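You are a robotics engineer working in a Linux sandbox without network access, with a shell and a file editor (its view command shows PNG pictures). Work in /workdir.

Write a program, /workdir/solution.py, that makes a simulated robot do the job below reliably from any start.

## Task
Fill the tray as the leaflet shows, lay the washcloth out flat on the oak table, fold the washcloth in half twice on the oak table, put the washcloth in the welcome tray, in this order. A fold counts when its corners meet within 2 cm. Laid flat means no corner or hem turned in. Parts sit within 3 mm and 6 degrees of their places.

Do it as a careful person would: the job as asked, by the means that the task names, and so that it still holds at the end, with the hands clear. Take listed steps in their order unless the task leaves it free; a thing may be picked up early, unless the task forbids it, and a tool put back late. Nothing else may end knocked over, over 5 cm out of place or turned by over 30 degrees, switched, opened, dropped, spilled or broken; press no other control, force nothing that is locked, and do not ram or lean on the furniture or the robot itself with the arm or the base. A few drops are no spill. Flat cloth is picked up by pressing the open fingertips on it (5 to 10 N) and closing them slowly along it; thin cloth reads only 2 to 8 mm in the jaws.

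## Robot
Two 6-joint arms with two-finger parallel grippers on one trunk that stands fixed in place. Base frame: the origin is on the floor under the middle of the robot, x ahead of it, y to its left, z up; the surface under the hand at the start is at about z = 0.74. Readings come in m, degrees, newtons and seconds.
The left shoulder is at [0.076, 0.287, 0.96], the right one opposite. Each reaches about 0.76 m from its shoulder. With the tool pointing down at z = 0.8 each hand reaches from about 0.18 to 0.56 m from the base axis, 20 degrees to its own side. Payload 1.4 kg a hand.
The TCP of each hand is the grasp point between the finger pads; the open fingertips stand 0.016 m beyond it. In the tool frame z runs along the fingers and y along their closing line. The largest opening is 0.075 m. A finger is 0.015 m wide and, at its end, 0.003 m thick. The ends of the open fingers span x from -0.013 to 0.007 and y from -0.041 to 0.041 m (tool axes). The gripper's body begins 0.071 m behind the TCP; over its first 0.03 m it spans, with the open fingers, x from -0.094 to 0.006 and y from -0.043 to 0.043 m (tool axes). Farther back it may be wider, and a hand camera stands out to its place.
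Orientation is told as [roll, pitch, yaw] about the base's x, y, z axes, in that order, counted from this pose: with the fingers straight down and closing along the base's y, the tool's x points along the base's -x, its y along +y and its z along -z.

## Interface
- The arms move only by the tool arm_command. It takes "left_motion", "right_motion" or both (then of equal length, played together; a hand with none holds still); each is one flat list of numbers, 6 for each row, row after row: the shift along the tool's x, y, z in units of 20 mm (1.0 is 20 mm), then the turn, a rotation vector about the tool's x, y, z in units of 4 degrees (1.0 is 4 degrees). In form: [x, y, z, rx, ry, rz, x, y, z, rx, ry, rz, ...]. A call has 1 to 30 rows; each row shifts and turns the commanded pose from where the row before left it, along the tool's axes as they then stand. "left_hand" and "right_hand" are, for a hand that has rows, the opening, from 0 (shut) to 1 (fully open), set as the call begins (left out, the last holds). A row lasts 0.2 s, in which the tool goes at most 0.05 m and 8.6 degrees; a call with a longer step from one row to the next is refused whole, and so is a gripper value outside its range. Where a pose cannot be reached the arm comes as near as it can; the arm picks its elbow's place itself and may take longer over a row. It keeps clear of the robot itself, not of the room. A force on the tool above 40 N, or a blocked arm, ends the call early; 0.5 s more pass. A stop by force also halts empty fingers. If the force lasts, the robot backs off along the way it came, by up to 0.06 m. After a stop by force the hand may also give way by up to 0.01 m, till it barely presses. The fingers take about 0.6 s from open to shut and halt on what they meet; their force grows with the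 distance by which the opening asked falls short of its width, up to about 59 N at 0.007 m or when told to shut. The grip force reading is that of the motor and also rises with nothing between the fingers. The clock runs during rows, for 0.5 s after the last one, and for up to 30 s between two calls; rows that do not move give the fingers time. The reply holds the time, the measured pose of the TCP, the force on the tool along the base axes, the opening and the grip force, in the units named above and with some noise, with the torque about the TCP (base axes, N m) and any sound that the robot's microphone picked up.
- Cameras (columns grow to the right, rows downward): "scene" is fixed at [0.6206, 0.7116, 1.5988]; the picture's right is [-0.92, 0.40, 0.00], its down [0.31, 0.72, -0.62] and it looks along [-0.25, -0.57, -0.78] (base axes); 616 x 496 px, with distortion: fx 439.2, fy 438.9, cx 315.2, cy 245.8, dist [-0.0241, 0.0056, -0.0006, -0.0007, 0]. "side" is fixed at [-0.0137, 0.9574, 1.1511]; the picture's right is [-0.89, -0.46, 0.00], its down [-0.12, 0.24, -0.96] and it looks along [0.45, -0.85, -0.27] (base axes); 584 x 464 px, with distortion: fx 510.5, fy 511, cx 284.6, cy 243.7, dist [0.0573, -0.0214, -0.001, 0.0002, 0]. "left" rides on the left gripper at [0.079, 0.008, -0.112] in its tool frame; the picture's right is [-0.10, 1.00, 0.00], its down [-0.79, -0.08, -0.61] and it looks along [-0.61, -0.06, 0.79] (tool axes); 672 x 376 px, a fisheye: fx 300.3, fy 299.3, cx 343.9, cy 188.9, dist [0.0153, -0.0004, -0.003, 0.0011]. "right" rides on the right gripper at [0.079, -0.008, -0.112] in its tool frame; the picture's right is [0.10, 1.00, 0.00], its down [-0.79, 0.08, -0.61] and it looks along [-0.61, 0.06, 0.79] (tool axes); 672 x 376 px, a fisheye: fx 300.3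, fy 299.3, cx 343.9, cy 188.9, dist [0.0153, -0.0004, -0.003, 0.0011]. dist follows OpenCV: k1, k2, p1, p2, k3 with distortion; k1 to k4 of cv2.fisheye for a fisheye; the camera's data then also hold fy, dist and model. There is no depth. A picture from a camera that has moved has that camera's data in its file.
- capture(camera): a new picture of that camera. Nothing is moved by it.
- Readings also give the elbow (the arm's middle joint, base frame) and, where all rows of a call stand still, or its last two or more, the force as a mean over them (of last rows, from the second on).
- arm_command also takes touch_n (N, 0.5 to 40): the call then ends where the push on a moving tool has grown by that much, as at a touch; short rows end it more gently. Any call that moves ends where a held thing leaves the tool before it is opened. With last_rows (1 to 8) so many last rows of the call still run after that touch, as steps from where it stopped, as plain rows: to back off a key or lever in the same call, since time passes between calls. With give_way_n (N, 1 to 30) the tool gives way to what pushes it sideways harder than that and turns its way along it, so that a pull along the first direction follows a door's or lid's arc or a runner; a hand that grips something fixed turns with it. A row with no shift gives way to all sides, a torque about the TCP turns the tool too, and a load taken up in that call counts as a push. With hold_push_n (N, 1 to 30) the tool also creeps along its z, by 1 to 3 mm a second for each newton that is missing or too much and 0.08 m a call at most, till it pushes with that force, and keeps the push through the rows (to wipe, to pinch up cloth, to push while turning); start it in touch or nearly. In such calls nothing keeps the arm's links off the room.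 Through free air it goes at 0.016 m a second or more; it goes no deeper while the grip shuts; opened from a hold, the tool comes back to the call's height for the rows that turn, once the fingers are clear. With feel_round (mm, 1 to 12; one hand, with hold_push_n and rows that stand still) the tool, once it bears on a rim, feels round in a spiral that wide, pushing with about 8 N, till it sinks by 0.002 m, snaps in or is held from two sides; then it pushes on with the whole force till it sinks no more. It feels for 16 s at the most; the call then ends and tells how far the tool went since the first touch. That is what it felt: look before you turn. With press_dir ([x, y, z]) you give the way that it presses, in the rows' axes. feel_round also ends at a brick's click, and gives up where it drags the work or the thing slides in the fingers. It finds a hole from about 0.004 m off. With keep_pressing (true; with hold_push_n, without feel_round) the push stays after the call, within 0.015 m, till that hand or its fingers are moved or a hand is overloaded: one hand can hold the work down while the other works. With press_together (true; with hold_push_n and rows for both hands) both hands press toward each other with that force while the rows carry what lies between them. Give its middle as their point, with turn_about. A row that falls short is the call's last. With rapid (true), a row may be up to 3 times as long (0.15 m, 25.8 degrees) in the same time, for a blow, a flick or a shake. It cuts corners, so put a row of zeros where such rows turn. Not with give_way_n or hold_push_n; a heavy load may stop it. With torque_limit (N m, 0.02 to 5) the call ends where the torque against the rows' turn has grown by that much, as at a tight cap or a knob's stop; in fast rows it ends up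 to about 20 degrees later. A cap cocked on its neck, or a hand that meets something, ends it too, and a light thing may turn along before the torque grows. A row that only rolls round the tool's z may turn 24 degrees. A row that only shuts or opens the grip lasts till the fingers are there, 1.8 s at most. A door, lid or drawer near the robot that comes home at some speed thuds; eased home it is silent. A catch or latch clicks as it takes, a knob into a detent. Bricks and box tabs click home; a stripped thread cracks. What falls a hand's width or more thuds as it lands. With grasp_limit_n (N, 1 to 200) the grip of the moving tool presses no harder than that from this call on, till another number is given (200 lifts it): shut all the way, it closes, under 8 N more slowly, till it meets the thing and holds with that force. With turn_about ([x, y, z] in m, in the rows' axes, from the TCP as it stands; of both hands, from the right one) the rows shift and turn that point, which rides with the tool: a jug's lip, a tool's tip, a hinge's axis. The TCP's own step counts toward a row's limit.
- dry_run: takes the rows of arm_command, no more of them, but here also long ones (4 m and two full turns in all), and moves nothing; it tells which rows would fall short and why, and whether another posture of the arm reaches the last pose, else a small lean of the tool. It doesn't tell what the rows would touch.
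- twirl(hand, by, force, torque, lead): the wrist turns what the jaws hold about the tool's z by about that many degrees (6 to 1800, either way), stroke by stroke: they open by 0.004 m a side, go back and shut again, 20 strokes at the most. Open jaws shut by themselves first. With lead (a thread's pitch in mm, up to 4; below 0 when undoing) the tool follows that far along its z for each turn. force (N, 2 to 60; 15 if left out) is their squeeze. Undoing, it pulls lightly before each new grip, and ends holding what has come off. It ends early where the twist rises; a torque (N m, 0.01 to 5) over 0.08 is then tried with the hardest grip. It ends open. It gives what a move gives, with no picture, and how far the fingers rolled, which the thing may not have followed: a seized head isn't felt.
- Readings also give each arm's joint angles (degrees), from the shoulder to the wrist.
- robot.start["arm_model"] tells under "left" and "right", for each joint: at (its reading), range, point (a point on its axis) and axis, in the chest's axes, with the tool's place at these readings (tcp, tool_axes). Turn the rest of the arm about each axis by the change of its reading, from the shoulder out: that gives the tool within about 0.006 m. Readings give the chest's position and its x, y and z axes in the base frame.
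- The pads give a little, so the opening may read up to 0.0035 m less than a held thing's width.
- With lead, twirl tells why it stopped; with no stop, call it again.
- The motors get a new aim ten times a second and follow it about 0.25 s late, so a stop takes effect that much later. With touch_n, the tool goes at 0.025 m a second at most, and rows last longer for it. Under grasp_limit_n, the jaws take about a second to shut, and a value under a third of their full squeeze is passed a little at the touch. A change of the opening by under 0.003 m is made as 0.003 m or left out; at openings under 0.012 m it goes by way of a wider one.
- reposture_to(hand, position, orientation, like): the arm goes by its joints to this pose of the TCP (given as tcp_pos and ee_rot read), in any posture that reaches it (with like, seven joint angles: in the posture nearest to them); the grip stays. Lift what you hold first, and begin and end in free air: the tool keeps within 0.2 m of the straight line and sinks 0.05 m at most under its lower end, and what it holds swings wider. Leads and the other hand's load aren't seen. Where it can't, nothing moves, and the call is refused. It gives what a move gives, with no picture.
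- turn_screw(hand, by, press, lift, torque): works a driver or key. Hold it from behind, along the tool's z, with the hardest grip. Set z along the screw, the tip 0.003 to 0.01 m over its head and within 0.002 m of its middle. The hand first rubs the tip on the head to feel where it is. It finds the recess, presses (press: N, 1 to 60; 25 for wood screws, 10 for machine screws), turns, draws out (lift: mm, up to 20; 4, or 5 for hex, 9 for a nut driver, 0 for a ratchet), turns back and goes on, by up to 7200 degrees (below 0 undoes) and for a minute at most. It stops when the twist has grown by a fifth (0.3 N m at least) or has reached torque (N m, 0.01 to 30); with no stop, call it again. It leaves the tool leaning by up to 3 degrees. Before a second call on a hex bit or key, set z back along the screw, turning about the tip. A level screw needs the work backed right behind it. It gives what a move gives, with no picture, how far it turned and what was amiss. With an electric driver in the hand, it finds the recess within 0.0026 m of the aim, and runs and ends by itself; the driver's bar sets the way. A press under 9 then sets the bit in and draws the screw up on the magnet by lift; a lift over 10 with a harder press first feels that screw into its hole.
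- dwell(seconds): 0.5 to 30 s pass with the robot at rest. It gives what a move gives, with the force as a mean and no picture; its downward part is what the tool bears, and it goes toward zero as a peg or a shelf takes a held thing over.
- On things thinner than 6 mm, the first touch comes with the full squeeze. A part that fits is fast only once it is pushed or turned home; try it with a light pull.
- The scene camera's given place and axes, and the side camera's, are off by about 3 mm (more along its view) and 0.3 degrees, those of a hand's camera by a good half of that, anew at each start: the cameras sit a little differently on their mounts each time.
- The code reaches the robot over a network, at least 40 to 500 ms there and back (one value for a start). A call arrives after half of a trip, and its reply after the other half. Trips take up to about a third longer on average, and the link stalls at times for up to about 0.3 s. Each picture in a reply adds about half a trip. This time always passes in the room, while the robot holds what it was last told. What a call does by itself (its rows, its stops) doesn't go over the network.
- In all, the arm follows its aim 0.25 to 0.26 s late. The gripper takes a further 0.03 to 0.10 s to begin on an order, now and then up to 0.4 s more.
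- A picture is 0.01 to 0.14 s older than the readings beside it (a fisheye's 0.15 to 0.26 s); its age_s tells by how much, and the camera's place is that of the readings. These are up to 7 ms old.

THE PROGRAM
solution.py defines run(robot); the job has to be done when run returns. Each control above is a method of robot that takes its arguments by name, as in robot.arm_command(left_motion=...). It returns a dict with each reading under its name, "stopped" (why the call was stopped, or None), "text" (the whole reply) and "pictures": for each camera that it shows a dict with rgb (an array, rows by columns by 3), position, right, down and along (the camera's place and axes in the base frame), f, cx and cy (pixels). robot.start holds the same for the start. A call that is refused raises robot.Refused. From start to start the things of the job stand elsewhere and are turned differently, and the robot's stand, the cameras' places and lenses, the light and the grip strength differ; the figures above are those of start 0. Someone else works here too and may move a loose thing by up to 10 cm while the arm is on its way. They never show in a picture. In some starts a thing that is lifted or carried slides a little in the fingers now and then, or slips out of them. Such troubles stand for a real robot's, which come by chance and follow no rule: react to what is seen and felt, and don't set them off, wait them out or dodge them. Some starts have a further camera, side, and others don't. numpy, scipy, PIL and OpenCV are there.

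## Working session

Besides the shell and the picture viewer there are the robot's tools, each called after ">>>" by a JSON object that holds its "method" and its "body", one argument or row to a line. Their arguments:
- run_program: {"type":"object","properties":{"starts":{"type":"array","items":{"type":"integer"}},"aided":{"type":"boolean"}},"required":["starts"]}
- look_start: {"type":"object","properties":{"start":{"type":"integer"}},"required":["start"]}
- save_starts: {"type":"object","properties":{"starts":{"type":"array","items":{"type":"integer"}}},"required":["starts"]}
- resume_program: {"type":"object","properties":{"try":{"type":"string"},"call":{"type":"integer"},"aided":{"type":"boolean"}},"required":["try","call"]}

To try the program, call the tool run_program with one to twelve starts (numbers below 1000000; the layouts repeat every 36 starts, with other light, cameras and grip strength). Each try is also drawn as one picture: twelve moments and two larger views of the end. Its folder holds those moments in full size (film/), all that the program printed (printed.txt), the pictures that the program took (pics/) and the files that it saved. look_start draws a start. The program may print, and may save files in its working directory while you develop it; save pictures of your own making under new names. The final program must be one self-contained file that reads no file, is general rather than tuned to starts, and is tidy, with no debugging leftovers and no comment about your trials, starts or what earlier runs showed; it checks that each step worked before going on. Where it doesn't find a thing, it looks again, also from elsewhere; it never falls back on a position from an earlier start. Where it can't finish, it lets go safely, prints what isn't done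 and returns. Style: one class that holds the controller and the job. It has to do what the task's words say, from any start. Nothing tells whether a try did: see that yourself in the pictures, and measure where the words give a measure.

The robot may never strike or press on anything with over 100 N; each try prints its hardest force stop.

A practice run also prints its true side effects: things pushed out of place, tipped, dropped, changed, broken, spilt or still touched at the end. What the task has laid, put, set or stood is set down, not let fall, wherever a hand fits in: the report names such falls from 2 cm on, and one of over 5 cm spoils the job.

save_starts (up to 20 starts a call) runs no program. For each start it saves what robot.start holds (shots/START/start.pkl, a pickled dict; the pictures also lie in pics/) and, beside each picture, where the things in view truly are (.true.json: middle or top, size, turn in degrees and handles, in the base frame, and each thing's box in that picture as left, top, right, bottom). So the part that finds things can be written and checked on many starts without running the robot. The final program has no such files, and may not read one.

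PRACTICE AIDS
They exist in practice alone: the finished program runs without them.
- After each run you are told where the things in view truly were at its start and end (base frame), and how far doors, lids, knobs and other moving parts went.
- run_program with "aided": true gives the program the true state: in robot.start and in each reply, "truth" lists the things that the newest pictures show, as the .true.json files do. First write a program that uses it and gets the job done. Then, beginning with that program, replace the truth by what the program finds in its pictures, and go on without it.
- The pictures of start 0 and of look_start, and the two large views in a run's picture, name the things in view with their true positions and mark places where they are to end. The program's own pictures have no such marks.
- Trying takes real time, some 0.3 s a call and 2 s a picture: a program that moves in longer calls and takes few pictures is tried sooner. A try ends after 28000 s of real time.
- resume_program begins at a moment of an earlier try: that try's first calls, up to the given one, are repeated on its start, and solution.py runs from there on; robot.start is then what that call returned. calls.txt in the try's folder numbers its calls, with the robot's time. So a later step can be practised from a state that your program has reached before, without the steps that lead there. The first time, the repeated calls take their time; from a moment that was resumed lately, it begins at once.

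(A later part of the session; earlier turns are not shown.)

>>> {"method": "run_program", "body": {
  "starts": [17,18,19,21,22,23,24,25,26,29,31,33],
  "aided": true
}}

```text
start 17: the program ran to its end; ended at 811 s after 456 calls; force stops 0; side effects: none; picture: runs/060_start17/film.png
truly, at the start (base frame, m): monoi flask middle [0.579, -0.193, 0.779], turned 50.0 degrees; lotion flask middle [0.238, -0.337, 0.779], turned 94.0 degrees; bath salts flask middle [0.526, -0.335, 0.779], turned 87.0 degrees; guest soap middle [0.435, -0.325, 0.752], turned 42.0 degrees; bud vase middle [0.576, -0.28, 0.764], turned -15.0 degrees; tiare flower middle [0.54, 0.001, 0.751], turned -44.0 degrees; washcloth middle [0.31, 0.102, 0.757], its own corners [[0.272, 0.199, 0.743], [0.342, 0.12, 0.743], [0.435, 0.008, 0.743], [0.185, 0.052, 0.743]], 39% lying open; oak table top [0.525, 0.375, 0.74], turned -90.0 degrees; welcome tray top [0.333, -0.175, 0.746], turned -90.0 degrees; flower block middle [0.575, 0.055, 0.754], turned -90.0 degrees; welcome tray middle [0.38, -0.175, 0.751], turned -90.0 degrees
truly, at the end (base frame, m): monoi flask middle [0.502, -0.105, 0.785], turned 61.0 degrees; lotion flask middle [0.502, -0.153, 0.785], turned -163.0 degrees; bath salts flask middle [0.502, -0.199, 0.785], turned 98.0 degrees; guest soap middle [0.456, -0.175, 0.764], turned 90.0 degrees; bud vase middle [0.502, -0.246, 0.77], turned -10.0 degrees; tiare flower middle [0.502, -0.246, 0.791], turned 122.0 degrees; washcloth middle [0.332, -0.182, 0.759], its own corners [[0.388, -0.101, 0.749], [0.379, -0.107, 0.775], [0.393, -0.099, 0.762], [0.389, -0.101, 0.756]], 25% lying open; oak table top [0.525, 0.375, 0.74], turned -90.0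 degrees; welcome tray top [0.333, -0.175, 0.746], turned -90.0 degrees; orange t-shirt middle [0.412, 0.599, 0.766], its own corners (two of the hem, then the upper outer ends) [[0.43, 0.591, 0.741], [0.396, 0.65, 0.741], [0.374, 0.686, 0.745], [0.479, 0.526, 0.741]], the middle of its top edge [0.412, 0.714, 0.741], 24% lying open
parts [0 0 0 0] [ 0 -1  0  0] [0 0 0 0] [ 0 -1  0  0] [ 0 -1  0  0] [1 0 0 0] t 403 folded 18 t 729 stowed 16 The tray is filled and holds the folded washcloth.
cpu 50 MB 257 t 810.6 calls 456

start 18: the program ran to its end; ended at 147 s after 55 calls; force stops 0; side effects: none; picture: runs/060_start18/film.png
truly, at the start (base frame, m): monoi flask middle [0.497, -0.441, 0.779], turned 42.0 degrees; lotion flask middle [0.261, -0.416, 0.779], turned -9.0 degrees; bath salts flask middle [0.669, -0.436, 0.779], turned 140.0 degrees; guest soap middle [0.665, -0.189, 0.752], turned -95.0 degrees; bud vase middle [0.492, 0.085, 0.764], turned 35.0 degrees; tiare flower middle [0.63, -0.285, 0.751], turned 50.0 degrees; washcloth middle [0.371, 0.01, 0.757], its own corners [[0.401, 0.106, 0.743], [0.41, 0.001, 0.743], [0.414, -0.13, 0.771], [0.243, 0.063, 0.743]], 38% lying open; oak table top [0.575, 0.275, 0.74], turned -90.0 degrees; welcome tray top [0.383, -0.275, 0.746], turned -90.0 degrees; welcome tray middle [0.43, -0.275, 0.751], turned -90.0 degrees; flower block middle [0.625, -0.045, 0.754], turned -90.0 degrees
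truly, at the end (base frame, m): monoi flask middle [0.497, -0.441, 0.779], turned 42.0 degrees; lotion flask middle [0.261, -0.416, 0.779], turned -9.0 degrees; bath salts flask middle [0.669, -0.436, 0.779], turned 140.0 degrees; guest soap middle [0.665, -0.189, 0.752], turned -95.0 degrees; bud vase middle [0.492, 0.085, 0.764], turned 35.0 degrees; tiare flower middle [0.304, -0.205, 0.757], turned 45.0 degrees; washcloth middle [0.371, 0.01, 0.757], its own corners [[0.401, 0.106, 0.743], [0.41, 0.001, 0.743], [0.414, -0.13, 0.771], [0.243, 0.063, 0.743]], 38% lying open; oak table top [0.575, 0.275, 0.74], turned -90.0 degrees; welcome tray top [0.383, -0.275, 0.746], turned -90.0 degrees; leaflet middle [0.806, -0.2, 0.873], turned -90.0 degrees; welcome tray middle [0.43, -0.275, 0.751], turned -90.0 degrees; flower block middle [0.625, -0.045, 0.754], turned -90.0 degrees; orange t-shirt middle [0.462, 0.499, 0.766], its own corners (two of the hem, then the upper outer ends) [[0.48, 0.491, 0.741], [0.446, 0.549, 0.741], [0.424, 0.586, 0.745], [0.529, 0.426, 0.741]], the middle of its top edge [0.462, 0.614, 0.741], 24% lying open
l_tray
  File "solution.py", line 1795, in fill
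  File "solution.py", line 2643, in search
  File "solution.py", line 1229, in search
  File "solution.py", line 1701, in inspect_seat
  File "solution.py", line 1069, in fit_part
  File "solution.py", line 1046, in evidence
  File "solution.py", line 1011, in outline
  File "solution.py", line 509, in sample
cv2.error: OpenCV(4.12.0) /io/opencv/modules/imgproc/src/imgwarp.cpp:1703: error: (-215:Assertion failed) !_map1.empty() in function 'remap'

cpu 17 MB 257 t 146.3 calls 55

start 19: the program ran to its end; ended at 845 s after 483 calls; force stops 1, the hardest at 40 N; side effects: none; picture: runs/060_start19/film.png
truly, at the start (base frame, m): monoi flask middle [0.664, -0.312, 0.779], turned 22.0 degrees; lotion flask middle [0.275, -0.351, 0.779], turned 57.0 degrees; bath salts flask middle [0.357, -0.331, 0.779], turned 105.0 degrees; guest soap middle [0.496, -0.353, 0.752], turned 153.0 degrees; bud vase middle [0.574, -0.184, 0.764], turned 83.0 degrees; tiare flower middle [0.496, -0.015, 0.751], turned -79.0 degrees; washcloth middle [0.379, 0.179, 0.762], its own corners [[0.394, 0.265, 0.743], [0.398, 0.164, 0.743], [0.447, 0.071, 0.745], [0.307, 0.245, 0.756]], 25% lying open; oak table top [0.525, 0.375, 0.74], turned -90.0 degrees; welcome tray top [0.333, -0.175, 0.746], turned -90.0 degrees; flower block middle [0.575, 0.055, 0.754], turned -90.0 degrees; welcome tray middle [0.38, -0.175, 0.751], turned -90.0 degrees
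truly, at the end (base frame, m): monoi flask middle [0.503, -0.105, 0.785], turned 42.0 degrees; lotion flask middle [0.503, -0.152, 0.785], turned 117.0 degrees; bath salts flask middle [0.502, -0.198, 0.785], turned 118.0 degrees; guest soap middle [0.456, -0.175, 0.764], turned 90.0 degrees; bud vase middle [0.502, -0.245, 0.77], turned 73.0 degrees; tiare flower middle [0.503, -0.244, 0.791], turned 125.0 degrees; washcloth middle [0.335, -0.17, 0.759], its own corners [[0.399, -0.105, 0.778], [0.397, -0.092, 0.763], [0.404, -0.095, 0.754], [0.4, -0.097, 0.749]], 26% lying open; oak table top [0.525, 0.375, 0.74], turned -90.0 degrees; welcome tray top [0.333, -0.175, 0.746], turned -90.0 degrees; orange t-shirt middle [0.412, 0.599, 0.766], its own corners (two of the hem, then the upper outer ends) [[0.43, 0.591, 0.741], [0.396, 0.65, 0.741], [0.374, 0.686, 0.745], [0.479, 0.526, 0.741]], the middle of its top edge [0.412, 0.714, 0.741], 24% lying open; welcome tray middle [0.38, -0.175, 0.751], turned -90.0 degrees
parts [1 0 0 0] [1 0 0 0] [0 1 0 0] [0 0 0 0] [1 1 0 0] [1 0 0 0] t 366 folded 15 t 701 stowed 13 The tray is filled and holds the folded washcloth.
cpu 55 MB 258 t 845.3 calls 483

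start 21: the program ran to its end; ended at 1293 s after 656 calls; force stops 0; side effects: tiare block was pushed out of place; picture: runs/060_start21/film.png
truly, at the start (base frame, m): monoi flask middle [0.354, -0.338, 0.779], turned 60.0 degrees; lotion flask middle [0.236, -0.332, 0.779], turned 129.0 degrees; bath salts flask middle [0.299, -0.319, 0.779], turned -20.0 degrees; guest soap middle [0.505, -0.346, 0.752], turned 2.0 degrees; bud vase middle [0.59, -0.09, 0.764], turned -80.0 degrees; tiare flower middle [0.507, 0.144, 0.751], turned 0.0 degrees; washcloth middle [0.374, 0.174, 0.761], its own corners [[0.387, 0.26, 0.743], [0.393, 0.159, 0.742], [0.442, 0.064, 0.744], [0.297, 0.241, 0.756]], 25% lying open; oak table top [0.525, 0.375, 0.74], turned -90.0 degrees; welcome tray top [0.333, -0.175, 0.746], turned -90.0 degrees; flower block middle [0.468, 0.135, 0.754], turned -72.0 degrees; welcome tray middle [0.38, -0.175, 0.751], turned -90.0 degrees
truly, at the end (base frame, m): monoi flask middle [0.501, -0.107, 0.785], turned 92.0 degrees; lotion flask middle [0.5, -0.154, 0.785], turned -161.0 degrees; bath salts flask middle [0.501, -0.201, 0.785], turned -1.0 degrees; guest soap middle [0.454, -0.177, 0.764], turned -90.0 degrees; bud vase middle [0.501, -0.248, 0.77], turned -145.0 degrees; tiare flower middle [0.502, -0.246, 0.792], turned -174.0 degrees; washcloth middle [0.378, 0.119, 0.744], its own corners [[0.508, 0.272, 0.743], [0.223, 0.255, 0.744], [0.231, -0.02, 0.751], [0.522, -0.024, 0.745]], 92% lying open; oak table top [0.525, 0.375, 0.74], turned -90.0 degrees; welcome tray top [0.331, -0.177, 0.746], turned -90.0 degrees; welcome tray middle [0.378, -0.177, 0.751], turned -90.0 degrees; orange t-shirt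 middle [0.412, 0.599, 0.766], its own corners (two of the hem, then the upper outer ends) [[0.43, 0.591, 0.741], [0.396, 0.65, 0.741], [0.374, 0.686, 0.745], [0.479, 0.526, 0.741]], the middle of its top edge [0.412, 0.714, 0.741], 24% lying open; flower block middle [0.481, -0.34, 0.754], turned -71.0 degrees
parts [1 0 0 0] [0 0 0 0] [1 0 0 0] [ 1 -1  0  0] [1 1 1 3] [1 0 0 0] t 451 Stopped, as the washcloth does not lie flat. Not done: flattening and folding the washcloth, putting it in the tray, tidying up
cpu 109 MB 396 t 1292.9 calls 656

start 22: the program ran to its end; ended at 817 s after 433 calls; force stops 0; side effects: none; picture: runs/060_start22/film.png
truly, at the start (base frame, m): monoi flask middle [0.584, -0.38, 0.779], turned -172.0 degrees; lotion flask middle [0.524, -0.407, 0.779], turned 127.0 degrees; bath salts flask middle [0.43, -0.372, 0.779], turned 17.0 degrees; guest soap middle [0.645, -0.062, 0.752], turned 176.0 degrees; bud vase middle [0.386, -0.016, 0.764], turned 97.0 degrees; tiare flower middle [0.687, -0.261, 0.751], turned 50.0 degrees; washcloth middle [0.441, 0.136, 0.763], its own corners [[0.421, 0.219, 0.743], [0.467, 0.132, 0.743], [0.552, 0.047, 0.753], [0.324, 0.163, 0.75]], 24% lying open; oak table top [0.625, 0.325, 0.74], turned -90.0 degrees; welcome tray top [0.433, -0.225, 0.746], turned -90.0 degrees; welcome tray middle [0.48, -0.225, 0.751], turned -90.0 degrees
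truly, at the end (base frame, m): monoi flask middle [0.602, -0.155, 0.785], turned -149.0 degrees; lotion flask middle [0.601, -0.202, 0.785], turned 133.0 degrees; bath salts flask middle [0.603, -0.249, 0.785], turned 32.0 degrees; guest soap middle [0.556, -0.225, 0.764], turned 90.0 degrees; bud vase middle [0.603, -0.296, 0.77], turned 56.0 degrees; tiare flower middle [0.603, -0.294, 0.791], turned 155.0 degrees; washcloth middle [0.445, -0.211, 0.76], its own corners [[0.504, -0.137, 0.749], [0.513, -0.141, 0.773], [0.514, -0.135, 0.761], [0.504, -0.135, 0.754]], 26% lying open; oak table top [0.625, 0.325, 0.74], turned -90.0 degrees; welcome tray top [0.433, -0.226, 0.746], turned -90.0 degrees; orange t-shirt middle [0.512, 0.549, 0.766], its own corners (two of the hem, then the upper outer ends) [[0.53, 0.541, 0.741], [0.496, 0.599, 0.741], [0.474, 0.636, 0.745], [0.579, 0.476, 0.741]], the middle of its top edge [0.512, 0.664, 0.741], 24% lying open
parts [0 1 0 0] [-1  1  0  0] [1 1 0 0] [1 0 0 0] [1 2 0 0] [1 1 0 0] t 387 folded 12 t 738 stowed 11 The tray is filled and holds the folded washcloth.
cpu 49 MB 256 t 817.0 calls 433

start 23: the program ran to its end; ended at 1586 s after 743 calls; force stops 0; side effects: none; picture: runs/060_start23/film.png
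truly, at the start (base frame, m): monoi flask middle [0.622, -0.462, 0.779], turned 75.0 degrees; lotion flask middle [0.294, -0.433, 0.779], turned 157.0 degrees; bath salts flask middle [0.364, -0.47, 0.779], turned -92.0 degrees; guest soap middle [0.497, -0.451, 0.752], turned -54.0 degrees; bud vase middle [0.622, -0.408, 0.764], turned 75.0 degrees; tiare flower middle [0.607, -0.273, 0.751], turned 124.0 degrees; washcloth middle [0.409, 0.052, 0.76], its own corners [[0.408, 0.149, 0.743], [0.444, 0.053, 0.743], [0.449, 0.0, 0.782], [0.292, 0.087, 0.743]], 32% lying open; oak table top [0.575, 0.275, 0.74], turned -90.0 degrees; welcome tray top [0.383, -0.275, 0.746], turned -90.0 degrees; welcome tray middle [0.43, -0.275, 0.751], turned -90.0 degrees; flower block middle [0.625, -0.045, 0.754], turned -90.0 degrees
truly, at the end (base frame, m): monoi flask middle [0.551, -0.205, 0.785], turned 102.0 degrees; lotion flask middle [0.553, -0.251, 0.785], turned -152.0 degrees; bath salts flask middle [0.553, -0.299, 0.785], turned -60.0 degrees; guest soap middle [0.506, -0.276, 0.764], turned -88.0 degrees; bud vase middle [0.554, -0.345, 0.77], turned 82.0 degrees; tiare flower middle [0.555, -0.344, 0.791], turned 125.0 degrees; washcloth middle [0.411, 0.028, 0.743], its own corners [[0.547, -0.13, 0.743], [0.25, -0.11, 0.745], [0.272, 0.185, 0.743], [0.568, 0.164, 0.743]], 100% lying open; oak table top [0.575, 0.275, 0.74], turned -90.0 degrees; welcome tray top [0.384, -0.277, 0.746], turned -89.0 degrees; welcome tray middle [0.431, -0.277, 0.751], turned -89.0 degrees; orange t-shirt middle [0.462, 0.499, 0.766], its own corners (two of the hem, then the upper outer ends) [[0.48, 0.491, 0.741], [0.446, 0.549, 0.741], [0.424, 0.586, 0.745], [0.529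, 0.426, 0.741]], the middle of its top edge [0.462, 0.614, 0.741], 24% lying open; flower block middle [0.625, -0.045, 0.754], turned -90.0 degrees
parts [1 0 0 0] [0 1 0 0] [0 0 0 0] [0 0 0 0] [1 1 0 0] [0 0 0 0] t 462 Stopped, as the washcloth does not lie flat. Not done: flattening and folding the washcloth, putting it in the tray, tidying up
cpu 78 MB 267 t 1585.9 calls 743

start 24: the program ran to its end; ended at 1030 s after 525 calls; force stops 0; side effects: none; picture: runs/060_start24/film.png
truly, at the start (base frame, m): monoi flask middle [0.332, -0.327, 0.779], turned -62.0 degrees; lotion flask middle [0.443, -0.343, 0.779], turned -155.0 degrees; bath salts flask middle [0.633, -0.344, 0.779], turned -103.0 degrees; guest soap middle [0.682, -0.235, 0.752], turned 167.0 degrees; bud vase middle [0.575, -0.333, 0.764], turned -141.0 degrees; tiare flower middle [0.681, -0.162, 0.751], turned 152.0 degrees; washcloth middle [0.47, 0.145, 0.761], its own corners [[0.487, 0.235, 0.743], [0.489, 0.131, 0.743], [0.536, 0.029, 0.743], [0.399, 0.218, 0.758]], 25% lying open; oak table top [0.625, 0.375, 0.74], turned -90.0 degrees; welcome tray top [0.433, -0.175, 0.746], turned -90.0 degrees; welcome tray middle [0.48, -0.175, 0.751], turned -90.0 degrees
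truly, at the end (base frame, m): monoi flask middle [0.601, -0.104, 0.785], turned -20.0 degrees; lotion flask middle [0.601, -0.152, 0.785], turned -149.0 degrees; bath salts flask middle [0.601, -0.199, 0.785], turned -102.0 degrees; guest soap middle [0.556, -0.175, 0.764], turned 90.0 degrees; bud vase middle [0.602, -0.245, 0.77], turned -139.0 degrees; tiare flower middle [0.604, -0.244, 0.791], turned 155.0 degrees; washcloth middle [0.44, -0.173, 0.76], its own corners [[0.506, -0.1, 0.755], [0.513, -0.102, 0.765], [0.511, -0.112, 0.776], [0.508, -0.101, 0.749]], 25% lying open; oak table top [0.625, 0.375, 0.74], turned -90.0 degrees; welcome tray top [0.433, -0.175, 0.746], turned -90.0 degrees; orange t-shirt middle [0.512, 0.599, 0.766], its own corners (two of the hem, then the upper outer ends) [[0.53, 0.591, 0.741], [0.496, 0.649, 0.741], [0.474, 0.686, 0.745], [0.579, 0.526, 0.741]], the middle of its top edge [0.512, 0.714, 0.741], 24% lying open
parts [-1  1  0  0] [-1  0  0  0] [-1  0  0  0] [0 0 0 0] [2 1 0 0] [1 0 0 0] t 403 folded 13 t 930 stowed 13 The tray is filled and holds the folded washcloth.
cpu 55 MB 259 t 1030.1 calls 525

start 25: the program ran to its end; ended at 1156 s after 599 calls; force stops 0; side effects: none; picture: runs/060_start25/film.png
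truly, at the start (base frame, m): monoi flask middle [0.6, -0.364, 0.779], turned 65.0 degrees; lotion flask middle [0.309, -0.466, 0.779], turned -155.0 degrees; bath salts flask middle [0.241, -0.426, 0.779], turned -19.0 degrees; guest soap middle [0.586, -0.286, 0.752], turned 10.0 degrees; bud vase middle [0.61, -0.138, 0.764], turned -24.0 degrees; tiare flower middle [0.517, 0.066, 0.751], turned 10.0 degrees; washcloth middle [0.326, -0.02, 0.759], its own corners [[0.339, 0.073, 0.743], [0.351, -0.035, 0.743], [0.37, -0.167, 0.758], [0.204, 0.021, 0.743]], 36% lying open; oak table top [0.525, 0.275, 0.74], turned -90.0 degrees; welcome tray top [0.333, -0.275, 0.746], turned -90.0 degrees; welcome tray middle [0.38, -0.275, 0.751], turned -90.0 degrees; flower block middle [0.575, -0.045, 0.754], turned -90.0 degrees
truly, at the end (base frame, m): monoi flask middle [0.502, -0.205, 0.785], turned 86.0 degrees; lotion flask middle [0.502, -0.252, 0.785], turned -114.0 degrees; bath salts flask middle [0.503, -0.299, 0.785], turned 88.0 degrees; guest soap middle [0.457, -0.276, 0.764], turned 90.0 degrees; bud vase middle [0.503, -0.345, 0.77], turned -33.0 degrees; tiare flower middle [0.502, -0.343, 0.791], turned -153.0 degrees; washcloth middle [0.344, -0.27, 0.759], its own corners [[0.406, -0.195, 0.749], [0.409, -0.202, 0.772], [0.408, -0.194, 0.764], [0.407, -0.194, 0.756]], 26% lying open; oak table top [0.525, 0.275, 0.74], turned -90.0 degrees; welcome tray top [0.334, -0.277, 0.746], turned -90.0 degrees; orange t-shirt middle [0.412, 0.499, 0.766], its own corners (two of the hem, then the upper outer ends) [[0.43, 0.491, 0.741], [0.396, 0.55, 0.741], [0.374, 0.586, 0.745], [0.479, 0.426, 0.741]], the middle of its top edge [0.412, 0.614, 0.741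], 24% lying open; welcome tray middle [0.381, -0.277, 0.751], turned -90.0 degrees
parts [-1  2  0  0] [-1  2  0  0] [0 2 0 0] [0 2 0 0] [-1  4  0  0] [1 1 0 0] t 534 folded 14 t 1055 stowed 8 The tray is filled and holds the folded washcloth.
cpu 66 MB 284 t 1155.6 calls 599

start 26: the program ran to its end; ended at 693 s after 421 calls; force stops 0; side effects: none; picture: runs/060_start26/film.png
truly, at the start (base frame, m): monoi flask middle [0.593, -0.397, 0.779], turned -128.0 degrees; lotion flask middle [0.34, -0.379, 0.779], turned 66.0 degrees; bath salts flask middle [0.43, -0.368, 0.779], turned -90.0 degrees; guest soap middle [0.622, -0.329, 0.752], turned -68.0 degrees; bud vase middle [0.522, 0.022, 0.764], turned -130.0 degrees; tiare flower middle [0.602, 0.1, 0.751], turned -120.0 degrees; washcloth middle [0.443, 0.129, 0.761], its own corners [[0.409, 0.214, 0.743], [0.47, 0.132, 0.743], [0.562, 0.061, 0.743], [0.38, 0.16, 0.751]], 24% lying open; oak table top [0.575, 0.325, 0.74], turned -90.0 degrees; welcome tray top [0.383, -0.225, 0.746], turned -90.0 degrees; welcome tray middle [0.43, -0.225, 0.751], turned -90.0 degrees; flower block middle [0.625, 0.005, 0.754], turned -90.0 degrees
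truly, at the end (base frame, m): monoi flask middle [0.551, -0.155, 0.785], turned -100.0 degrees; lotion flask middle [0.552, -0.202, 0.785], turned 82.0 degrees; bath salts flask middle [0.552, -0.249, 0.785], turned -80.0 degrees; guest soap middle [0.506, -0.227, 0.764], turned -90.0 degrees; bud vase middle [0.553, -0.295, 0.77], turned -162.0 degrees; tiare flower middle [0.553, -0.294, 0.791], turned 125.0 degrees; washcloth middle [0.388, -0.214, 0.76], its own corners [[0.456, -0.141, 0.749], [0.456, -0.146, 0.774], [0.447, -0.136, 0.766], [0.453, -0.141, 0.759]], 26% lying open; oak table top [0.575, 0.325, 0.74], turned -90.0 degrees; welcome tray top [0.383, -0.226, 0.746], turned -90.0 degrees; orange t-shirt middle [0.462, 0.549, 0.766], its own corners (two of the hem, then the upper outer ends) [[0.48, 0.541, 0.741], [0.446, 0.599, 0.741], [0.424, 0.636, 0.745], [0.529, 0.476, 0.741]], the middle of its top edge [0.462, 0.664, 0.741], 24% lying open; welcome tray middle [0.43, -0.226, 0.751], turned -90.0 degrees
parts [-1  1  0  0] [0 1 0 0] [0 1 0 0] [1 1 0 0] [1 2 0 0] [ 1 -1  0  0] t 393 folded 16 t 634 stowed 13 The tray is filled and holds the folded washcloth.
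cpu 47 MB 254 t 693.0 calls 421

start 29: the program ran to its end; ended at 831 s after 485 calls; force stops 0; side effects: none; picture: runs/060_start29/film.png
truly, at the start (base frame, m): monoi flask middle [0.623, -0.389, 0.779], turned -180.0 degrees; lotion flask middle [0.388, -0.426, 0.779], turned 112.0 degrees; bath salts flask middle [0.28, -0.368, 0.779], turned -68.0 degrees; guest soap middle [0.419, -0.065, 0.752], turned -24.0 degrees; bud vase middle [0.634, -0.056, 0.764], turned -173.0 degrees; tiare flower middle [0.57, 0.11, 0.751], turned 137.0 degrees; washcloth middle [0.338, 0.081, 0.761], its own corners [[0.358, 0.179, 0.743], [0.371, 0.073, 0.743], [0.374, 0.024, 0.784], [0.234, 0.138, 0.743]], 31% lying open; oak table top [0.575, 0.325, 0.74], turned -90.0 degrees; welcome tray top [0.383, -0.225, 0.746], turned -90.0 degrees; welcome tray middle [0.43, -0.225, 0.751], turned -90.0 degrees; flower block middle [0.625, 0.005, 0.754], turned -90.0 degrees
truly, at the end (base frame, m): monoi flask middle [0.552, -0.154, 0.785], turned -150.0 degrees; lotion flask middle [0.551, -0.201, 0.785], turned 133.0 degrees; bath salts flask middle [0.553, -0.248, 0.785], turned -11.0 degrees; guest soap middle [0.506, -0.225, 0.764], turned -90.0 degrees; bud vase middle [0.553, -0.295, 0.77], turned 157.0 degrees; tiare flower middle [0.553, -0.295, 0.791], turned 154.0 degrees; washcloth middle [0.4, -0.216, 0.76], its own corners [[0.471, -0.141, 0.755], [0.471, -0.138, 0.749], [0.455, -0.154, 0.776], [0.46, -0.143, 0.766]], 26% lying open; oak table top [0.575, 0.325, 0.74], turned -90.0 degrees; welcome tray top [0.383, -0.225, 0.746], turned -90.0 degrees; orange t-shirt middle [0.462, 0.549, 0.766], its own corners (two of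 the hem, then the upper outer ends) [[0.48, 0.541, 0.741], [0.446, 0.599, 0.741], [0.424, 0.636, 0.745], [0.529, 0.476, 0.741]], the middle of its top edge [0.462, 0.664, 0.741], 24% lying open; welcome tray middle [0.43, -0.225, 0.751], turned -90.0 degrees
parts [0 1 0 0] [-1  1  0  0] [1 1 0 0] [1 0 0 0] [1 0 0 0] [1 0 0 0] t 380 folded 22 t 758 stowed 23 The tray is filled and holds the folded washcloth.
cpu 55 MB 259 t 830.5 calls 485

start 31: the program ran to its end; ended at 829 s after 444 calls; force stops 0; side effects: none; picture: runs/060_start31/film.png
truly, at the start (base frame, m): monoi flask middle [0.487, -0.437, 0.779], turned -145.0 degrees; lotion flask middle [0.301, -0.465, 0.779], turned -160.0 degrees; bath salts flask middle [0.586, -0.463, 0.779], turned 61.0 degrees; guest soap middle [0.69, -0.409, 0.752], turned -23.0 degrees; bud vase middle [0.549, 0.088, 0.764], turned -28.0 degrees; tiare flower middle [0.7, -0.2, 0.751], turned -88.0 degrees; washcloth middle [0.4, 0.021, 0.761], its own corners [[0.382, 0.109, 0.743], [0.427, 0.021, 0.743], [0.506, -0.079, 0.743], [0.341, 0.06, 0.753]], 25% lying open; oak table top [0.625, 0.275, 0.74], turned -90.0 degrees; welcome tray top [0.433, -0.275, 0.746], turned -90.0 degrees; welcome tray middle [0.48, -0.275, 0.751], turned -90.0 degrees
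truly, at the end (base frame, m): monoi flask middle [0.602, -0.204, 0.785], turned -114.0 degrees; lotion flask middle [0.601, -0.251, 0.785], turned -119.0 degrees; bath salts flask middle [0.602, -0.299, 0.785], turned 81.0 degrees; guest soap middle [0.556, -0.275, 0.764], turned 90.0 degrees; bud vase middle [0.602, -0.344, 0.77], turned -68.0 degrees; tiare flower middle [0.604, -0.345, 0.791], turned -147.0 degrees; washcloth middle [0.437, -0.273, 0.76], its own corners [[0.487, -0.186, 0.75], [0.486, -0.199, 0.775], [0.484, -0.187, 0.764], [0.487, -0.184, 0.755]], 25% lying open; oak table top [0.625, 0.275, 0.74], turned -90.0 degrees; welcome tray top [0.433, -0.275, 0.746], turned -90.0 degrees; orange t-shirt middle [0.512, 0.499, 0.766], its own corners (two of the hem, then the upper outer ends) [[0.53, 0.491, 0.741], [0.496, 0.549, 0.741], [0.474, 0.586, 0.745], [0.579, 0.426, 0.741]], the middle of its top edge [0.512, 0.614, 0.741], 24% lying open; welcome tray middle [0.48, -0.275, 0.751], turned -90.0 degrees
parts [0 1 0 0] [-1  1  0  0] [0 0 0 0] [0 1 0 0] [2 0 0 0] [1 0 0 0] t 480 folded 15 t 753 stowed 15 The tray is filled and holds the folded washcloth.
cpu 42 MB 256 t 828.8 calls 444

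start 33: the program ran to its end; ended at 763 s after 454 calls; force stops 0; side effects: none; picture: runs/060_start33/film.png
truly, at the start (base frame, m): monoi flask middle [0.576, -0.339, 0.779], turned 91.0 degrees; lotion flask middle [0.275, -0.342, 0.779], turned -106.0 degrees; bath salts flask middle [0.405, -0.323, 0.779], turned -97.0 degrees; guest soap middle [0.505, -0.346, 0.752], turned -25.0 degrees; bud vase middle [0.643, -0.127, 0.764], turned -33.0 degrees; tiare flower middle [0.627, -0.029, 0.751], turned 93.0 degrees; washcloth middle [0.398, 0.068, 0.761], its own corners [[0.372, 0.152, 0.743], [0.428, 0.072, 0.743], [0.513, -0.019, 0.744], [0.339, 0.102, 0.751]], 25% lying open; oak table top [0.575, 0.375, 0.74], turned -90.0 degrees; welcome tray top [0.383, -0.175, 0.746], turned -90.0 degrees; welcome tray middle [0.43, -0.175, 0.751], turned -90.0 degrees; flower block middle [0.625, 0.055, 0.754], turned -90.0 degrees
truly, at the end (base frame, m): monoi flask middle [0.55, -0.11, 0.785], turned 118.0 degrees; lotion flask middle [0.551, -0.156, 0.785], turned -49.0 degrees; bath salts flask middle [0.55, -0.203, 0.785], turned -98.0 degrees; guest soap middle [0.504, -0.179, 0.764], turned -90.0 degrees; bud vase middle [0.55, -0.249, 0.77], turned -39.0 degrees; tiare flower middle [0.549, -0.248, 0.791], turned 155.0 degrees; washcloth middle [0.397, -0.17, 0.76], its own corners [[0.475, -0.112, 0.757], [0.474, -0.113, 0.771], [0.475, -0.12, 0.773], [0.473, -0.106, 0.75]], 24% lying open; oak table top [0.575, 0.375, 0.74], turned -90.0 degrees; welcome tray top [0.382, -0.179, 0.746], turned -90.0 degrees; orange t-shirt middle [0.462, 0.599, 0.766], its own corners (two of the hem, then the upper outer ends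) [[0.48, 0.591, 0.741], [0.446, 0.649, 0.741], [0.424, 0.686, 0.745], [0.529, 0.526, 0.741]], the middle of its top edge [0.462, 0.714, 0.741], 24% lying open
parts [-1  1  0  0] [0 1 0 0] [-1  1  0  0] [-1  0  0  0] [-2  2  0  0] [0 0 0 0] t 332 folded 13 t 679 stowed 14 The tray is filled and holds the folded washcloth.
cpu 44 MB 253 t 762.9 calls 454
```

```bash
cd /workdir/runs; tail -12 060_start18/notes.txt | cut -c1-170; echo; sed -n '/seen/,$p' 060_start23/notes.txt | grep -v -E "pinched|tip again|taut|press more" | cut -c1-175 | head -80
```

```text
[37 t=101] missing []
[37 t=101] plan flower False right 2.648 pitch -25 yaw -73.58
[39 t=115]   track flower True [ 1.4 -2.1  0. ] err [ 1.1 -3.3 -1.5]
[41 t=118]   track flower True [ 1.2 -0.3  0. ] err [ 2.2 -3.7 -1.5]
[48 t=132] TROUBLE the right arm was stopped on its way
[48 t=132] search flower

[287 t=476] seen inf open 0.32 area 0.3061 [[410, 153, 3], [446, 57, 3], [451, 4, 42], [294, 91, 3]]
[287 t=476] hems 2.4/3.8 3.9/3.9 6.0/99.0 6.3/99.0 6.6/3.3 6.8/99.0
[287 t=476] spread -1 [293.  89. -48. -60.] [470. -30. 136.  15.]
[313 t=548] seen 0.07765 open 0.94 area 0.9224 [[545, 140, 3], [448, -86, 3], [228, -123, 3], [253, 163, 5]]
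[313 t=548] hems 1.4/7.3 1.5/1.2 3.3/4.0 4.0/99.0 8.7/0.5 9.3/5.5
[313 t=548] spread -1 [255. 158. -48. -45.] [ 225. -118.   18.   30.]
[338 t=617] seen 0.03091 open 0.92 area 0.8959 [[556, 163, 3], [552, -134, 3], [275, -119, 11], [272, 164, 6]]
[347 t=638] smooth True
[357 t=666] seen 0.01455 open 0.98 area 0.966 [[556, 163, 3], [552, -134, 3], [260, -127, 5], [264, 170, 6]]
[372 t=701] bottom layer left [-1, -8]
[373 t=701] bottom layer right [0, 1]
[374 t=701] short open 0.51 area  [[509, 169, 3], [510, -127, 3], [459, -120, 34], [455, 167, 22]]
[376 t=704] over open 0.51 area  [[515, 170, 3], [509, -126, 3], [473, -115, 20], [465, 173, 16]]
[384 t=722] fold1 [147.8069 304.996 ] 1 open 0.52 area 0.4866 [[514, 171, 3], [509, -126, 3], [513, -114, 11], [517, 177, 13]]
[390 t=737] TROUBLE the fingers have not caught enough of the washcloth
[401 t=758] fold2 [145.8262 298.1477] 1 open 0.51 area 0.4605 [[516, 159, 3], [505, -133, 3], [500, -127, 9], [519, 163, 13]]
[408 t=778] TROUBLE the fingers have not caught enough of the washcloth
[419 t=798] fold2 [146.6022 299.1222] 1 open 0.51 area 0.4681 [[518, 154, 3], [514, -136, 3], [505, -130, 9], [521, 158, 13]]
[426 t=817] TROUBLE the fingers have not caught enough of the washcloth
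[437 t=839] fold2 [150. 300.] 1 open 0.5 area 0.4719 [[518, 151, 3], [515, -142, 3], [506, -142, 9], [520, 150, 14]]
[443 t=851] seen 0.1654 open 0.5 area 0.4843 [[518, 151, 3], [515, -142, 3], [506, -142, 9], [520, 150, 14]]
[443 t=851] hems 1.2/3.8 1.5/0.1 4.4/99.0 5.4/4.5 5.8/99.0 6.1/1.0
[443 t=851] tumble [0.4926 0.1269 0.744 ]
[449 t=863] TROUBLE the fingers have not caught enough of the washcloth
[460 t=880] seen 0.1591 open 0.49 area 0.4844 [[518, 156, 3], [523, -134, 3], [513, -134, 9], [520, 155, 12]]
[460 t=880] hems 1.2/0.1 1.3/4.0 4.7/99.0 4.8/99.0 5.5/4.5 6.0/1.0
[460 t=880] spread -1 [379. 161. -50. -45.] [ 380. -141.   51.   45.]
[485 t=938] seen inf open 0.49 area 0.4854 [[413, 180, 3], [405, -96, 3], [395, -114, 18], [411, 179, 12]]
[485 t=938] hems 3.6/0.0 3.8/3.8 6.3/4.8 6.7/99.0 6.7/0.5 7.0/99.0
[485 t=938] tumble [0.3904 0.1536 0.744 ]
[492 t=957] TROUBLE the fingers have not caught enough of the washcloth
[504 t=986] seen inf open 0.51 area 0.4887 [[417, 188, 3], [413, -94, 3], [403, -108, 19], [414, 181, 12]]
[504 t=986] hems 2.7/0.0 2.7/3.6 5.5/0.5 5.4/4.7 6.2/99.0 6.3/99.0
[504 t=986] tumble [0.3935 0.1571 0.744 ]
[510 t=1004] TROUBLE the fingers have not caught enough of the washcloth
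[521 t=1028] seen inf open 0.51 area 0.493 [[418, 191, 3], [420, -92, 3], [407, -103, 19], [413, 185, 11]]
[521 t=1028] hems 2.9/3.6 2.9/0.0 5.7/4.6 6.3/99.0 6.1/0.5 7.1/99.0
[521 t=1028] tumble [0.3929 0.1602 0.744 ]
[528 t=1049] TROUBLE the washcloth is no longer held as it was: stopped in row 21 (left hand): the held thing left the tool; the commanded pose is now the measured one
[537 t=1064] seen inf open 0.24 area 0.2351 [[488, -29, 4], [416, -39, 3], [411, 7, 3], [520, -66, 3]]
[537 t=1064] hems 5.4/99.0 7.0/2.3 7.6/99.0 7.8/99.0 8.0/99.0 8.4/99.0
[537 t=1064] tumble [ 0.4111 -0.1014  0.744 ]
[555 t=1114] seen inf open 0.34 area 0.327 [[421, 76, 3], [419, 88, 11], [433, 230, 8], [437, 198, 3]]
[555 t=1114] hems 3.6/0.5 4.2/6.1 5.5/4.7 7.6/99.0 7.6/0.8 7.8/5.1
[555 t=1114] spread -1 [401. 302. -83. -45.] [352.  54.  26.  45.]
[577 t=1175] seen inf open 0.37 area 0.3688 [[365, -92, 3], [357, -42, 8], [354, 105, 20], [371, 104, 14]]
[577 t=1175] hems 5.5/0.1 8.5/0.4 9.1/5.3 11.5/5.9
[577 t=1175] tumble [ 0.353  -0.0739  0.744 ]
[583 t=1188] TROUBLE the fingers have not caught enough of the washcloth
[591 t=1201] seen inf open 0.39 area 0.3763 [[395, -84, 3], [369, -38, 8], [355, 105, 20], [372, 103, 14]]
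[591 t=1201] hems 5.4/0.1 5.5/4.2 8.9/0.5 8.5/5.0 8.9/1.9 8.5/0.6
[591 t=1201] tumble [ 0.3777 -0.0671  0.744 ]
[597 t=1220] TROUBLE the fingers have not caught enough of the washcloth
[609 t=1250] seen inf open 0.39 area 0.3697 [[396, -87, 3], [367, -41, 8], [356, 105, 20], [372, 103, 14]]
[609 t=1250] hems 5.6/0.3 6.6/4.4 7.7/5.1 9.3/1.1 9.8/99.0 10.0/0.6
[609 t=1250] tumble [ 0.3224 -0.0818  0.744 ]
[624 t=1282] seen inf open 0.27 area 0.2621 [[362, 89, 3], [504, 118, 23], [442, 16, 14], [400, 35, 3]]
[624 t=1282] hems 7.5/7.1 6.9/99.0 7.7/99.0 8.4/2.7 7.3/99.0 11.5/99.0
[624 t=1282] spread -1 [ 506.  124. -113.   47.] [365.  42.  27.  45.]
[653 t=1353] seen inf open 0.53 area 0.511 [[334, -80, 3], [273, 167, 38], [471, 120, 3], [336, -120, 3]]
[653 t=1353] hems 1.9/4.1 6.3/6.9 7.8/0.3 8.5/0.4 8.0/7.1 8.4/5.1
[653 t=1353] spread 1 [468. 120.  25.  45.] [ 339. -141.  -86.  -45.]
[678 t=1415] seen 0.04463 open 0.9 area 0.8801 [[305, -135, 3], [277, 162, 5], [559, 175, 22], [529, -102, 4]]
[687 t=1439] smooth True
[694 t=1456] seen 0.03488 open 0.95 area 0.9308 [[293, -138, 3], [265, 160, 4], [562, 183, 3], [529, -103, 4]]
[703 t=1483] smooth True
[710 t=1500] seen 0.03784 open 0.97 area 0.9462 [[304, -135, 3], [275, 163, 5], [571, 190, 3], [538, -103, 3]]
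[710 t=1500] hems 1.1/4.1 3.0/0.1 3.5/4.5 3.2/6.3 10.0/1.5 9.6/4.9
[710 t=1500] spread -1 [567. 188. -99. -15.] [275. 160. -36.  45.]
[732 t=1560] seen 0.02111 open 0.96 area 0.9289 [[549, -135, 3], [263, -102, 6], [286, 180, 3], [577, 160, 3]]
[741 t=1583] smooth True
```

```bash
cd /workdir/runs; sed -n '/t=722/,/t=1065/p' 060_start23/notes.txt | grep -E "pinched \[|press more" | cut -c1-100; echo; for d in 060_* 059_*; do echo $d $(awk '/ fold1 /{f=1} f&&/pinched \[/{printf "%s ", $4; f=0} / fold2 .*\] 1 /{f=1}' $d/notes.txt); done; echo; sed -n '/seen/,$p' 060_start21/notes.txt | grep -v -E "pinched|tip again|taut|press more" | cut -c1-160 | head -70
```

```text
[390 t=737] pinched [2.5]
[408 t=778] pinched [2.5]
[426 t=817] pinched [4.5]
[449 t=863] pinched [0.0]
[468 t=897] pinched [6.9, 5.8]
[492 t=957] pinched [0.0]
[510 t=1004] pinched [0.0]
[527 t=1044] pinched [3.0]
[544 t=1085] pinched [5.1]
[563 t=1136] pinched [7.9, 7.0]
[583 t=1188] pinched [0.0]
[597 t=1220] pinched [0.0]
[615 t=1263] pinched [3.2]
[632 t=1303] pinched [7.5, 7.2]
[661 t=1376] pinched [4.0, 5.0]
[718 t=1520] pinched [4.0, 4.0]

060_start17 [6.0]
060_start18
060_start19 [6.2]
060_start21
060_start22 [5.2]
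060_start23 [2.5] [2.5] [4.5] [0.0]
060_start24 [7.8]
060_start25 [3.9, [4.9, [8.4]
060_start26 [7.8]
060_start29 [6.5]
060_start31 [5.8]
060_start33 [6.6]
059_start0 [8.0] [7.2]
059_start16 [7.0] [7.8]

[319 t=515] seen inf open 0.25 area 0.2417 [[403, 261, 3], [408, 160, 2], [457, 65, 4], [313, 243, 16]]
[319 t=515] hems 3.6/5.8 4.0/2.8 4.2/2.6 4.8/6.8 6.0/6.5 6.2/4.9
[319 t=515] spread 1 [426. 286.  72.  45.] [454.  71.  99. 105.]
[351 t=572] seen inf open 0.52 area 0.4875 [[533, 315, 3], [327, 112, 12], [540, -59, 16], [351, 128, 9]]
[351 t=572] hems 2.2/0.9 2.1/99.0 4.1/3.0 6.2/99.0 6.3/99.0 10.9/99.0
[351 t=572] spread -1 [531. 308. -94. -45.] [328. 108.   4.  45.]
[373 t=616] seen inf open 0.53 area 0.5035 [[253, 257, 4], [244, -25, 10], [523, -65, 7], [265, -4, 10]]
[373 t=616] hems 1.3/2.8 1.6/0.3 4.4/6.1 9.8/1.9 13.4/5.7 13.6/8.6
[373 t=616] tumble [ 0.5071 -0.0495  0.744 ]
[388 t=647] seen inf open 0.31 area 0.2886 [[416, 99, 5], [396, 106, 20], [336, 363, 19], [371, 139, 25]]
[388 t=647] hems 3.7/4.5 4.9/6.2 5.5/0.9 5.9/1.2 6.5/99.0 6.9/99.0
[388 t=647] spread 1 [440. 334.  32.  45.] [437.  86. -67. -30.]
[410 t=705] seen 0.2145 open 0.29 area 0.2777 [[494, -36, 15], [456, 35, 19], [404, 251, 19], [434, 67, 22]]
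[410 t=705] hems 4.3/2.9 4.2/4.6 6.1/6.4 6.5/99.0 7.6/99.0 7.4/1.2
[410 t=705] tumble [0.4392 0.2424 0.744 ]
[430 t=758] seen inf open 0.36 area 0.3423 [[441, 6, 3], [369, 65, 8], [368, 329, 13], [373, 126, 3]]
[430 t=758] hems 1.9/0.7 5.6/4.9 7.7/99.0 8.7/0.5 13.1/4.9 13.8/99.0
[430 t=758] spread -1 [367. 327. -64. -45.] [375.  67.  67.  45.]
[453 t=812] seen inf open 0.49 area 0.4701 [[512, -69, 3], [238, 2, 24], [262, 251, 13], [263, 1, 3]]
[453 t=812] hems 1.8/3.2 3.6/0.9 4.5/6.3 10.9/2.2 13.2/8.6 14.2/5.8
[453 t=812] spread -1 [241.   1.  34. -45.] [519. -65. 101.  -0.]
[475 t=865] seen inf open 0.46 area 0.4456 [[236, -15, 17], [250, 251, 21], [478, 312, 16], [271, 231, 3]]
[475 t=865] hems 3.4/0.7 4.5/4.8 6.1/5.0 12.1/2.1 15.2/5.3 16.7/10.0
[475 t=865] tumble [ 0.2493 -0.0083  0.744 ]
[493 t=906] seen 0.2299 open 0.29 area 0.2729 [[372, 329, 3], [368, 210, 5], [408, 192, 3], [376, 144, 3]]
[493 t=906] hems 5.4/99.0 5.0/8.8 6.1/7.7 5.3/99.0 6.4/7.5 7.5/0.7
[493 t=906] nudge [-0.0444 -0.134   0.    ]
[507 t=936] seen inf open 0.3 area 0.2876 [[338, 272, 3], [320, 55, 6], [364, 53, 3], [342, 18, 3]]
[507 t=936] hems 3.7/0.2 5.6/5.2 5.2/99.0 6.0/2.9 6.6/4.3 8.4/1.0
[507 t=936] spread -1 [336. 270. -67. -45.] [325.  18.  29.  45.]
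[529 t=991] seen inf open 0.29 area 0.2825 [[245, 235, 3], [238, 32, 8], [280, 44, 4], [253, 1, 3]]
[529 t=991] hems 5.1/5.9 6.0/1.5 6.5/3.9 7.1/6.2 8.0/99.0 8.1/99.0
[529 t=991] tumble [0.2659 0.2057 0.744 ]
[545 t=1027] seen inf open 0.36 area 0.3424 [[373, 338, 3], [408, 133, 6], [454, 167, 3], [326, 119, 3]]
[545 t=1027] hems 5.0/5.4 5.3/99.0 5.6/99.0 5.8/1.5 6.3/5.1 6.4/2.4
[545 t=1027] spread 1 [368. 338. 112.  45.] [480.  65.  88. 105.]
[570 t=1087] seen 0.1981 open 0.67 area 0.6657 [[537, 289, 9], [288, 143, 16], [443, -92, 28], [404, 34, 9]]
[570 t=1087] hems 1.4/1.9 2.3/0.6 2.9/4.1 6.1/99.0 8.2/3.5 9.5/1.2
[570 t=1087] spread -1 [ 537.  282. -108.  -30.] [284. 142. -17.  45.]
[593 t=1146] seen 0.09764 open 0.78 area 0.7684 [[260, 252, 19], [246, -25, 11], [526, -44, 3], [499, 81, 9]]
[593 t=1146] hems 2.1/3.5 2.9/0.3 3.2/6.6 5.6/5.8 8.2/5.4 9.4/6.2
[593 t=1146] spread -1 [259. 254. -49. -45.] [249. -27.  41.  45.]
[615 t=1199] seen 0.09613 open 0.76 area 0.747 [[252, 241, 29], [244, -21, 5], [525, -31, 3], [503, 94, 9]]
[615 t=1199] hems 3.8/4.1 2.4/7.0 2.3/1.1 4.0/5.9 7.0/5.1 8.8/6.8
[615 t=1199] spread -1 [248. 239. -62. -60.] [247. -21.  43.  45.]
[639 t=1253] seen 0.09725 open 0.75 area 0.7381 [[251, 225, 34], [247, -24, 6], [525, -35, 3], [508, 89, 9]]
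[639 t=1253] hems 2.5/3.6 2.2/7.1 3.3/1.5 4.6/5.7 7.6/5.1 8.6/6.7
[639 t=1253] spread -1 [248. -25.  44. -45.] [522. -36. 113.  30.]
```

```bash
cd /workdir/dev; cat common.py; ls t*.py | tail -30; grep -l "report" t*.py | tail -12
```

```text
import pickle, json, numpy as np, cv2, glob, os
def start(i): return pickle.load(open(f'/workdir/shots/{i}/start.pkl','rb'))
def truth(i):
    d={}
    for f in sorted(glob.glob(f'/workdir/shots/{i}/pics/*.true.json')):
        for t in json.load(open(f))['things']:
            k=t['name']+(' top' if 'top' in t else '')
            d.setdefault(k,t)
    return d
def save(name,rgb): cv2.imwrite('/workdir/v/'+name,cv2.cvtColor(np.ascontiguousarray(rgb).astype(np.uint8),cv2.COLOR_RGB2BGR))
def grid(ims,cols):
    h=max(i.shape[0] for i in ims); w=max(i.shape[1] for i in ims)
    rows=(len(ims)+cols-1)//cols
    g=np.zeros((rows*h,cols*w,3),np.uint8)
    for k,i in enumerate(ims):
        if i.ndim==2: i=np.dstack([i]*3)
        g[k//cols*h:k//cols*h+i.shape[0],k%cols*w:k%cols*w+i.shape[1]]=i
    return g
def label(im,s,p=(4,16)):
    im=np.ascontiguousarray(im).copy()
    cv2.putText(im,str(s),p,cv2.FONT_HERSHEY_SIMPLEX,0.55,(0,0,0),3);cv2.putText(im,str(s),p,cv2.FONT_HERSHEY_SIMPLEX,0.55,(255,255,0),1);return im
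def pic(run,name):
    b=f'/workdir/runs/{run}/pics/{name}'
    d=json.load(open(b+'.json'))
    for k in ('position','right','down','along','dist'): d[k]=np.array(d[k],float)
    d['rgb']=cv2.cvtColor(cv2.imread(b+'.png'),cv2.COLOR_BGR2RGB)
    return d
def picnames(run,cam=''):
    return sorted(os.path.basename(f)[:-4] for f in glob.glob(f'/workdir/runs/{run}/pics/*{cam}.png'))
class Fake:
    def __init__(s,st): s.start=st
def job(i):
    import job as jb
    return jb.Housekeeper(Fake(start(i)))
np.set_printoptions(linewidth=200,suppress=True,precision=3)
class Run:
    """A finished run, replayed offline."""
    def __init__(s,name):
        import job as jb
        if not os.path.isdir(f'/workdir/runs/{name}'): name=os.path.basename(sorted(glob.glob(f'/workdir/runs/{name}*'))[-1])
        s.name=name; d=pickle.load(open(f'/workdir/runs/{name}/log.pkl','rb')); s.log=d['log']; s.state=d['state']
        s.H=jb.Housekeeper(Fake(d['start'])); s.H.__dict__.update({k:v for k,v in d['state'].items() if k in ('flaw','tray','things','sightings','arm','mount','backdrop')})
        caps=[e for e in s.log if e['kind']=='capture']
        names=sorted(picnames(name),key=lambda n:int(n.split('_')[0]))
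        for e,n in zip(caps[::-1],names[::-1]): e['file']=n
        s.looks=[e for e in caps if 'camera' in e]
        T=[t for t in d['start'].get('truth') or [] if t['name']=='welcome tray' and 'top' in t]
        s.true_tray=np.array(T[0]['top'][:2])+[.047,0] if T else None
    def own(s,p,tray=None):
        if s.true_tray is None: s.true_tray=np.array(truth(int(s.name.split('start')[1].split('_')[0])%36)['welcome tray top']['top'][:2])+[.047,0]
        return s.H.tray_points(np.array(p,float)-[*s.true_tray,.74],tray)
    def view(s,e,final=False):
        if isinstance(e,int): e=[x for x in s.looks if x['n']<=e][-1]
        p=pic(s.name,e['file']); assert e['file'].endswith(e['camera']); p.setdefault('model','pinhole')
        if e['width'] is not None: p['width']=e['width']
        s.H.flaw=s.state['flaw'] if final else e['flaw']
        if 'mind' in e: s.H.__dict__.update(__import__('copy').deepcopy(e['mind']))
        v=s.H.view_of(e['camera'],p); v['n']=e['n']; v['tag']=e['tag']; v['truth']=e['truth']; return v
    def views(s,f=lambda e:True,final=False): return [s.view(e,final) for e in s.looks if f(e)]
def mark(H,v,pts,col=(255,255,0),im=None,r=3,k=1):
    im=v['rgb'].copy() if im is None else im
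    for p in H.project(v,np.array(pts,float).reshape(-1,3)): cv2.circle(im,(int((p[0]+.5)*k),int((p[1]+.5)*k)),r,col,1)
    return im
def ortho(H,v,c,half,cell,z=0.742):
    g=H.level_grid((c[0]-half,c[1]-half),(c[0]+half-1e-9,c[1]+half-1e-9),z,cell)[::-1,::-1]
    px=H.project(v,g); im=H.sample(v['rgb'],px)*np.where(H.sample(v['free'],px)>.99,1,.3)[...,None]
    return np.ascontiguousarray(im.clip(0,255).astype(np.uint8))
def opix(p,c,half,cell): return (int((c[1]+half-p[1])/cell),int((c[0]+half-p[0])/cell))
def fix_corners(R):
    """recompute the reports' corners with the tray's pose as it was after the calibration"""
    import job as jb
    last=[e for e in R.looks if e['flaw'] is not None and all(np.allclose(e['flaw'][h],R.state['flaw'][h]) for h in e['flaw'])][0]
    tray=[e['truth']['welcome tray'] for e in R.log if e['n']<=last['n'] and 'welcome tray' in (e.get('truth') or {})][-1]
    R.to_own=lambda p:R.H.tray_points((np.array(p)-jb.spot(tray['centre'],.74))@jb.turn([0,0,np.radians(tray['yaw']+90)]),last['tray'])
    for e in R.log:
        T=e.get('truth') or {}
        if 'report' in e and 'washcloth' in T: e['corners']=R.to_own(T['washcloth']['own_corners'])
t73.py
t74.py
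t75.py
t76.py
t77.py
t78.py
t79.py
t8.py
t80.py
t81.py
t82.py
t83.py
t84.py
t85.py
t86.py
t87.py
t88.py
t89.py
t9.py
t90.py
t91.py
t92.py
t93.py
t94.py
t95.py
t96.py
t97.py
t98.py
t99.py
trayfit.py
t56.py
t57.py
t58.py
t59.py
t60.py
t91.py
t93.py
t94.py
t95.py
t96.py
t98.py
t99.py
```

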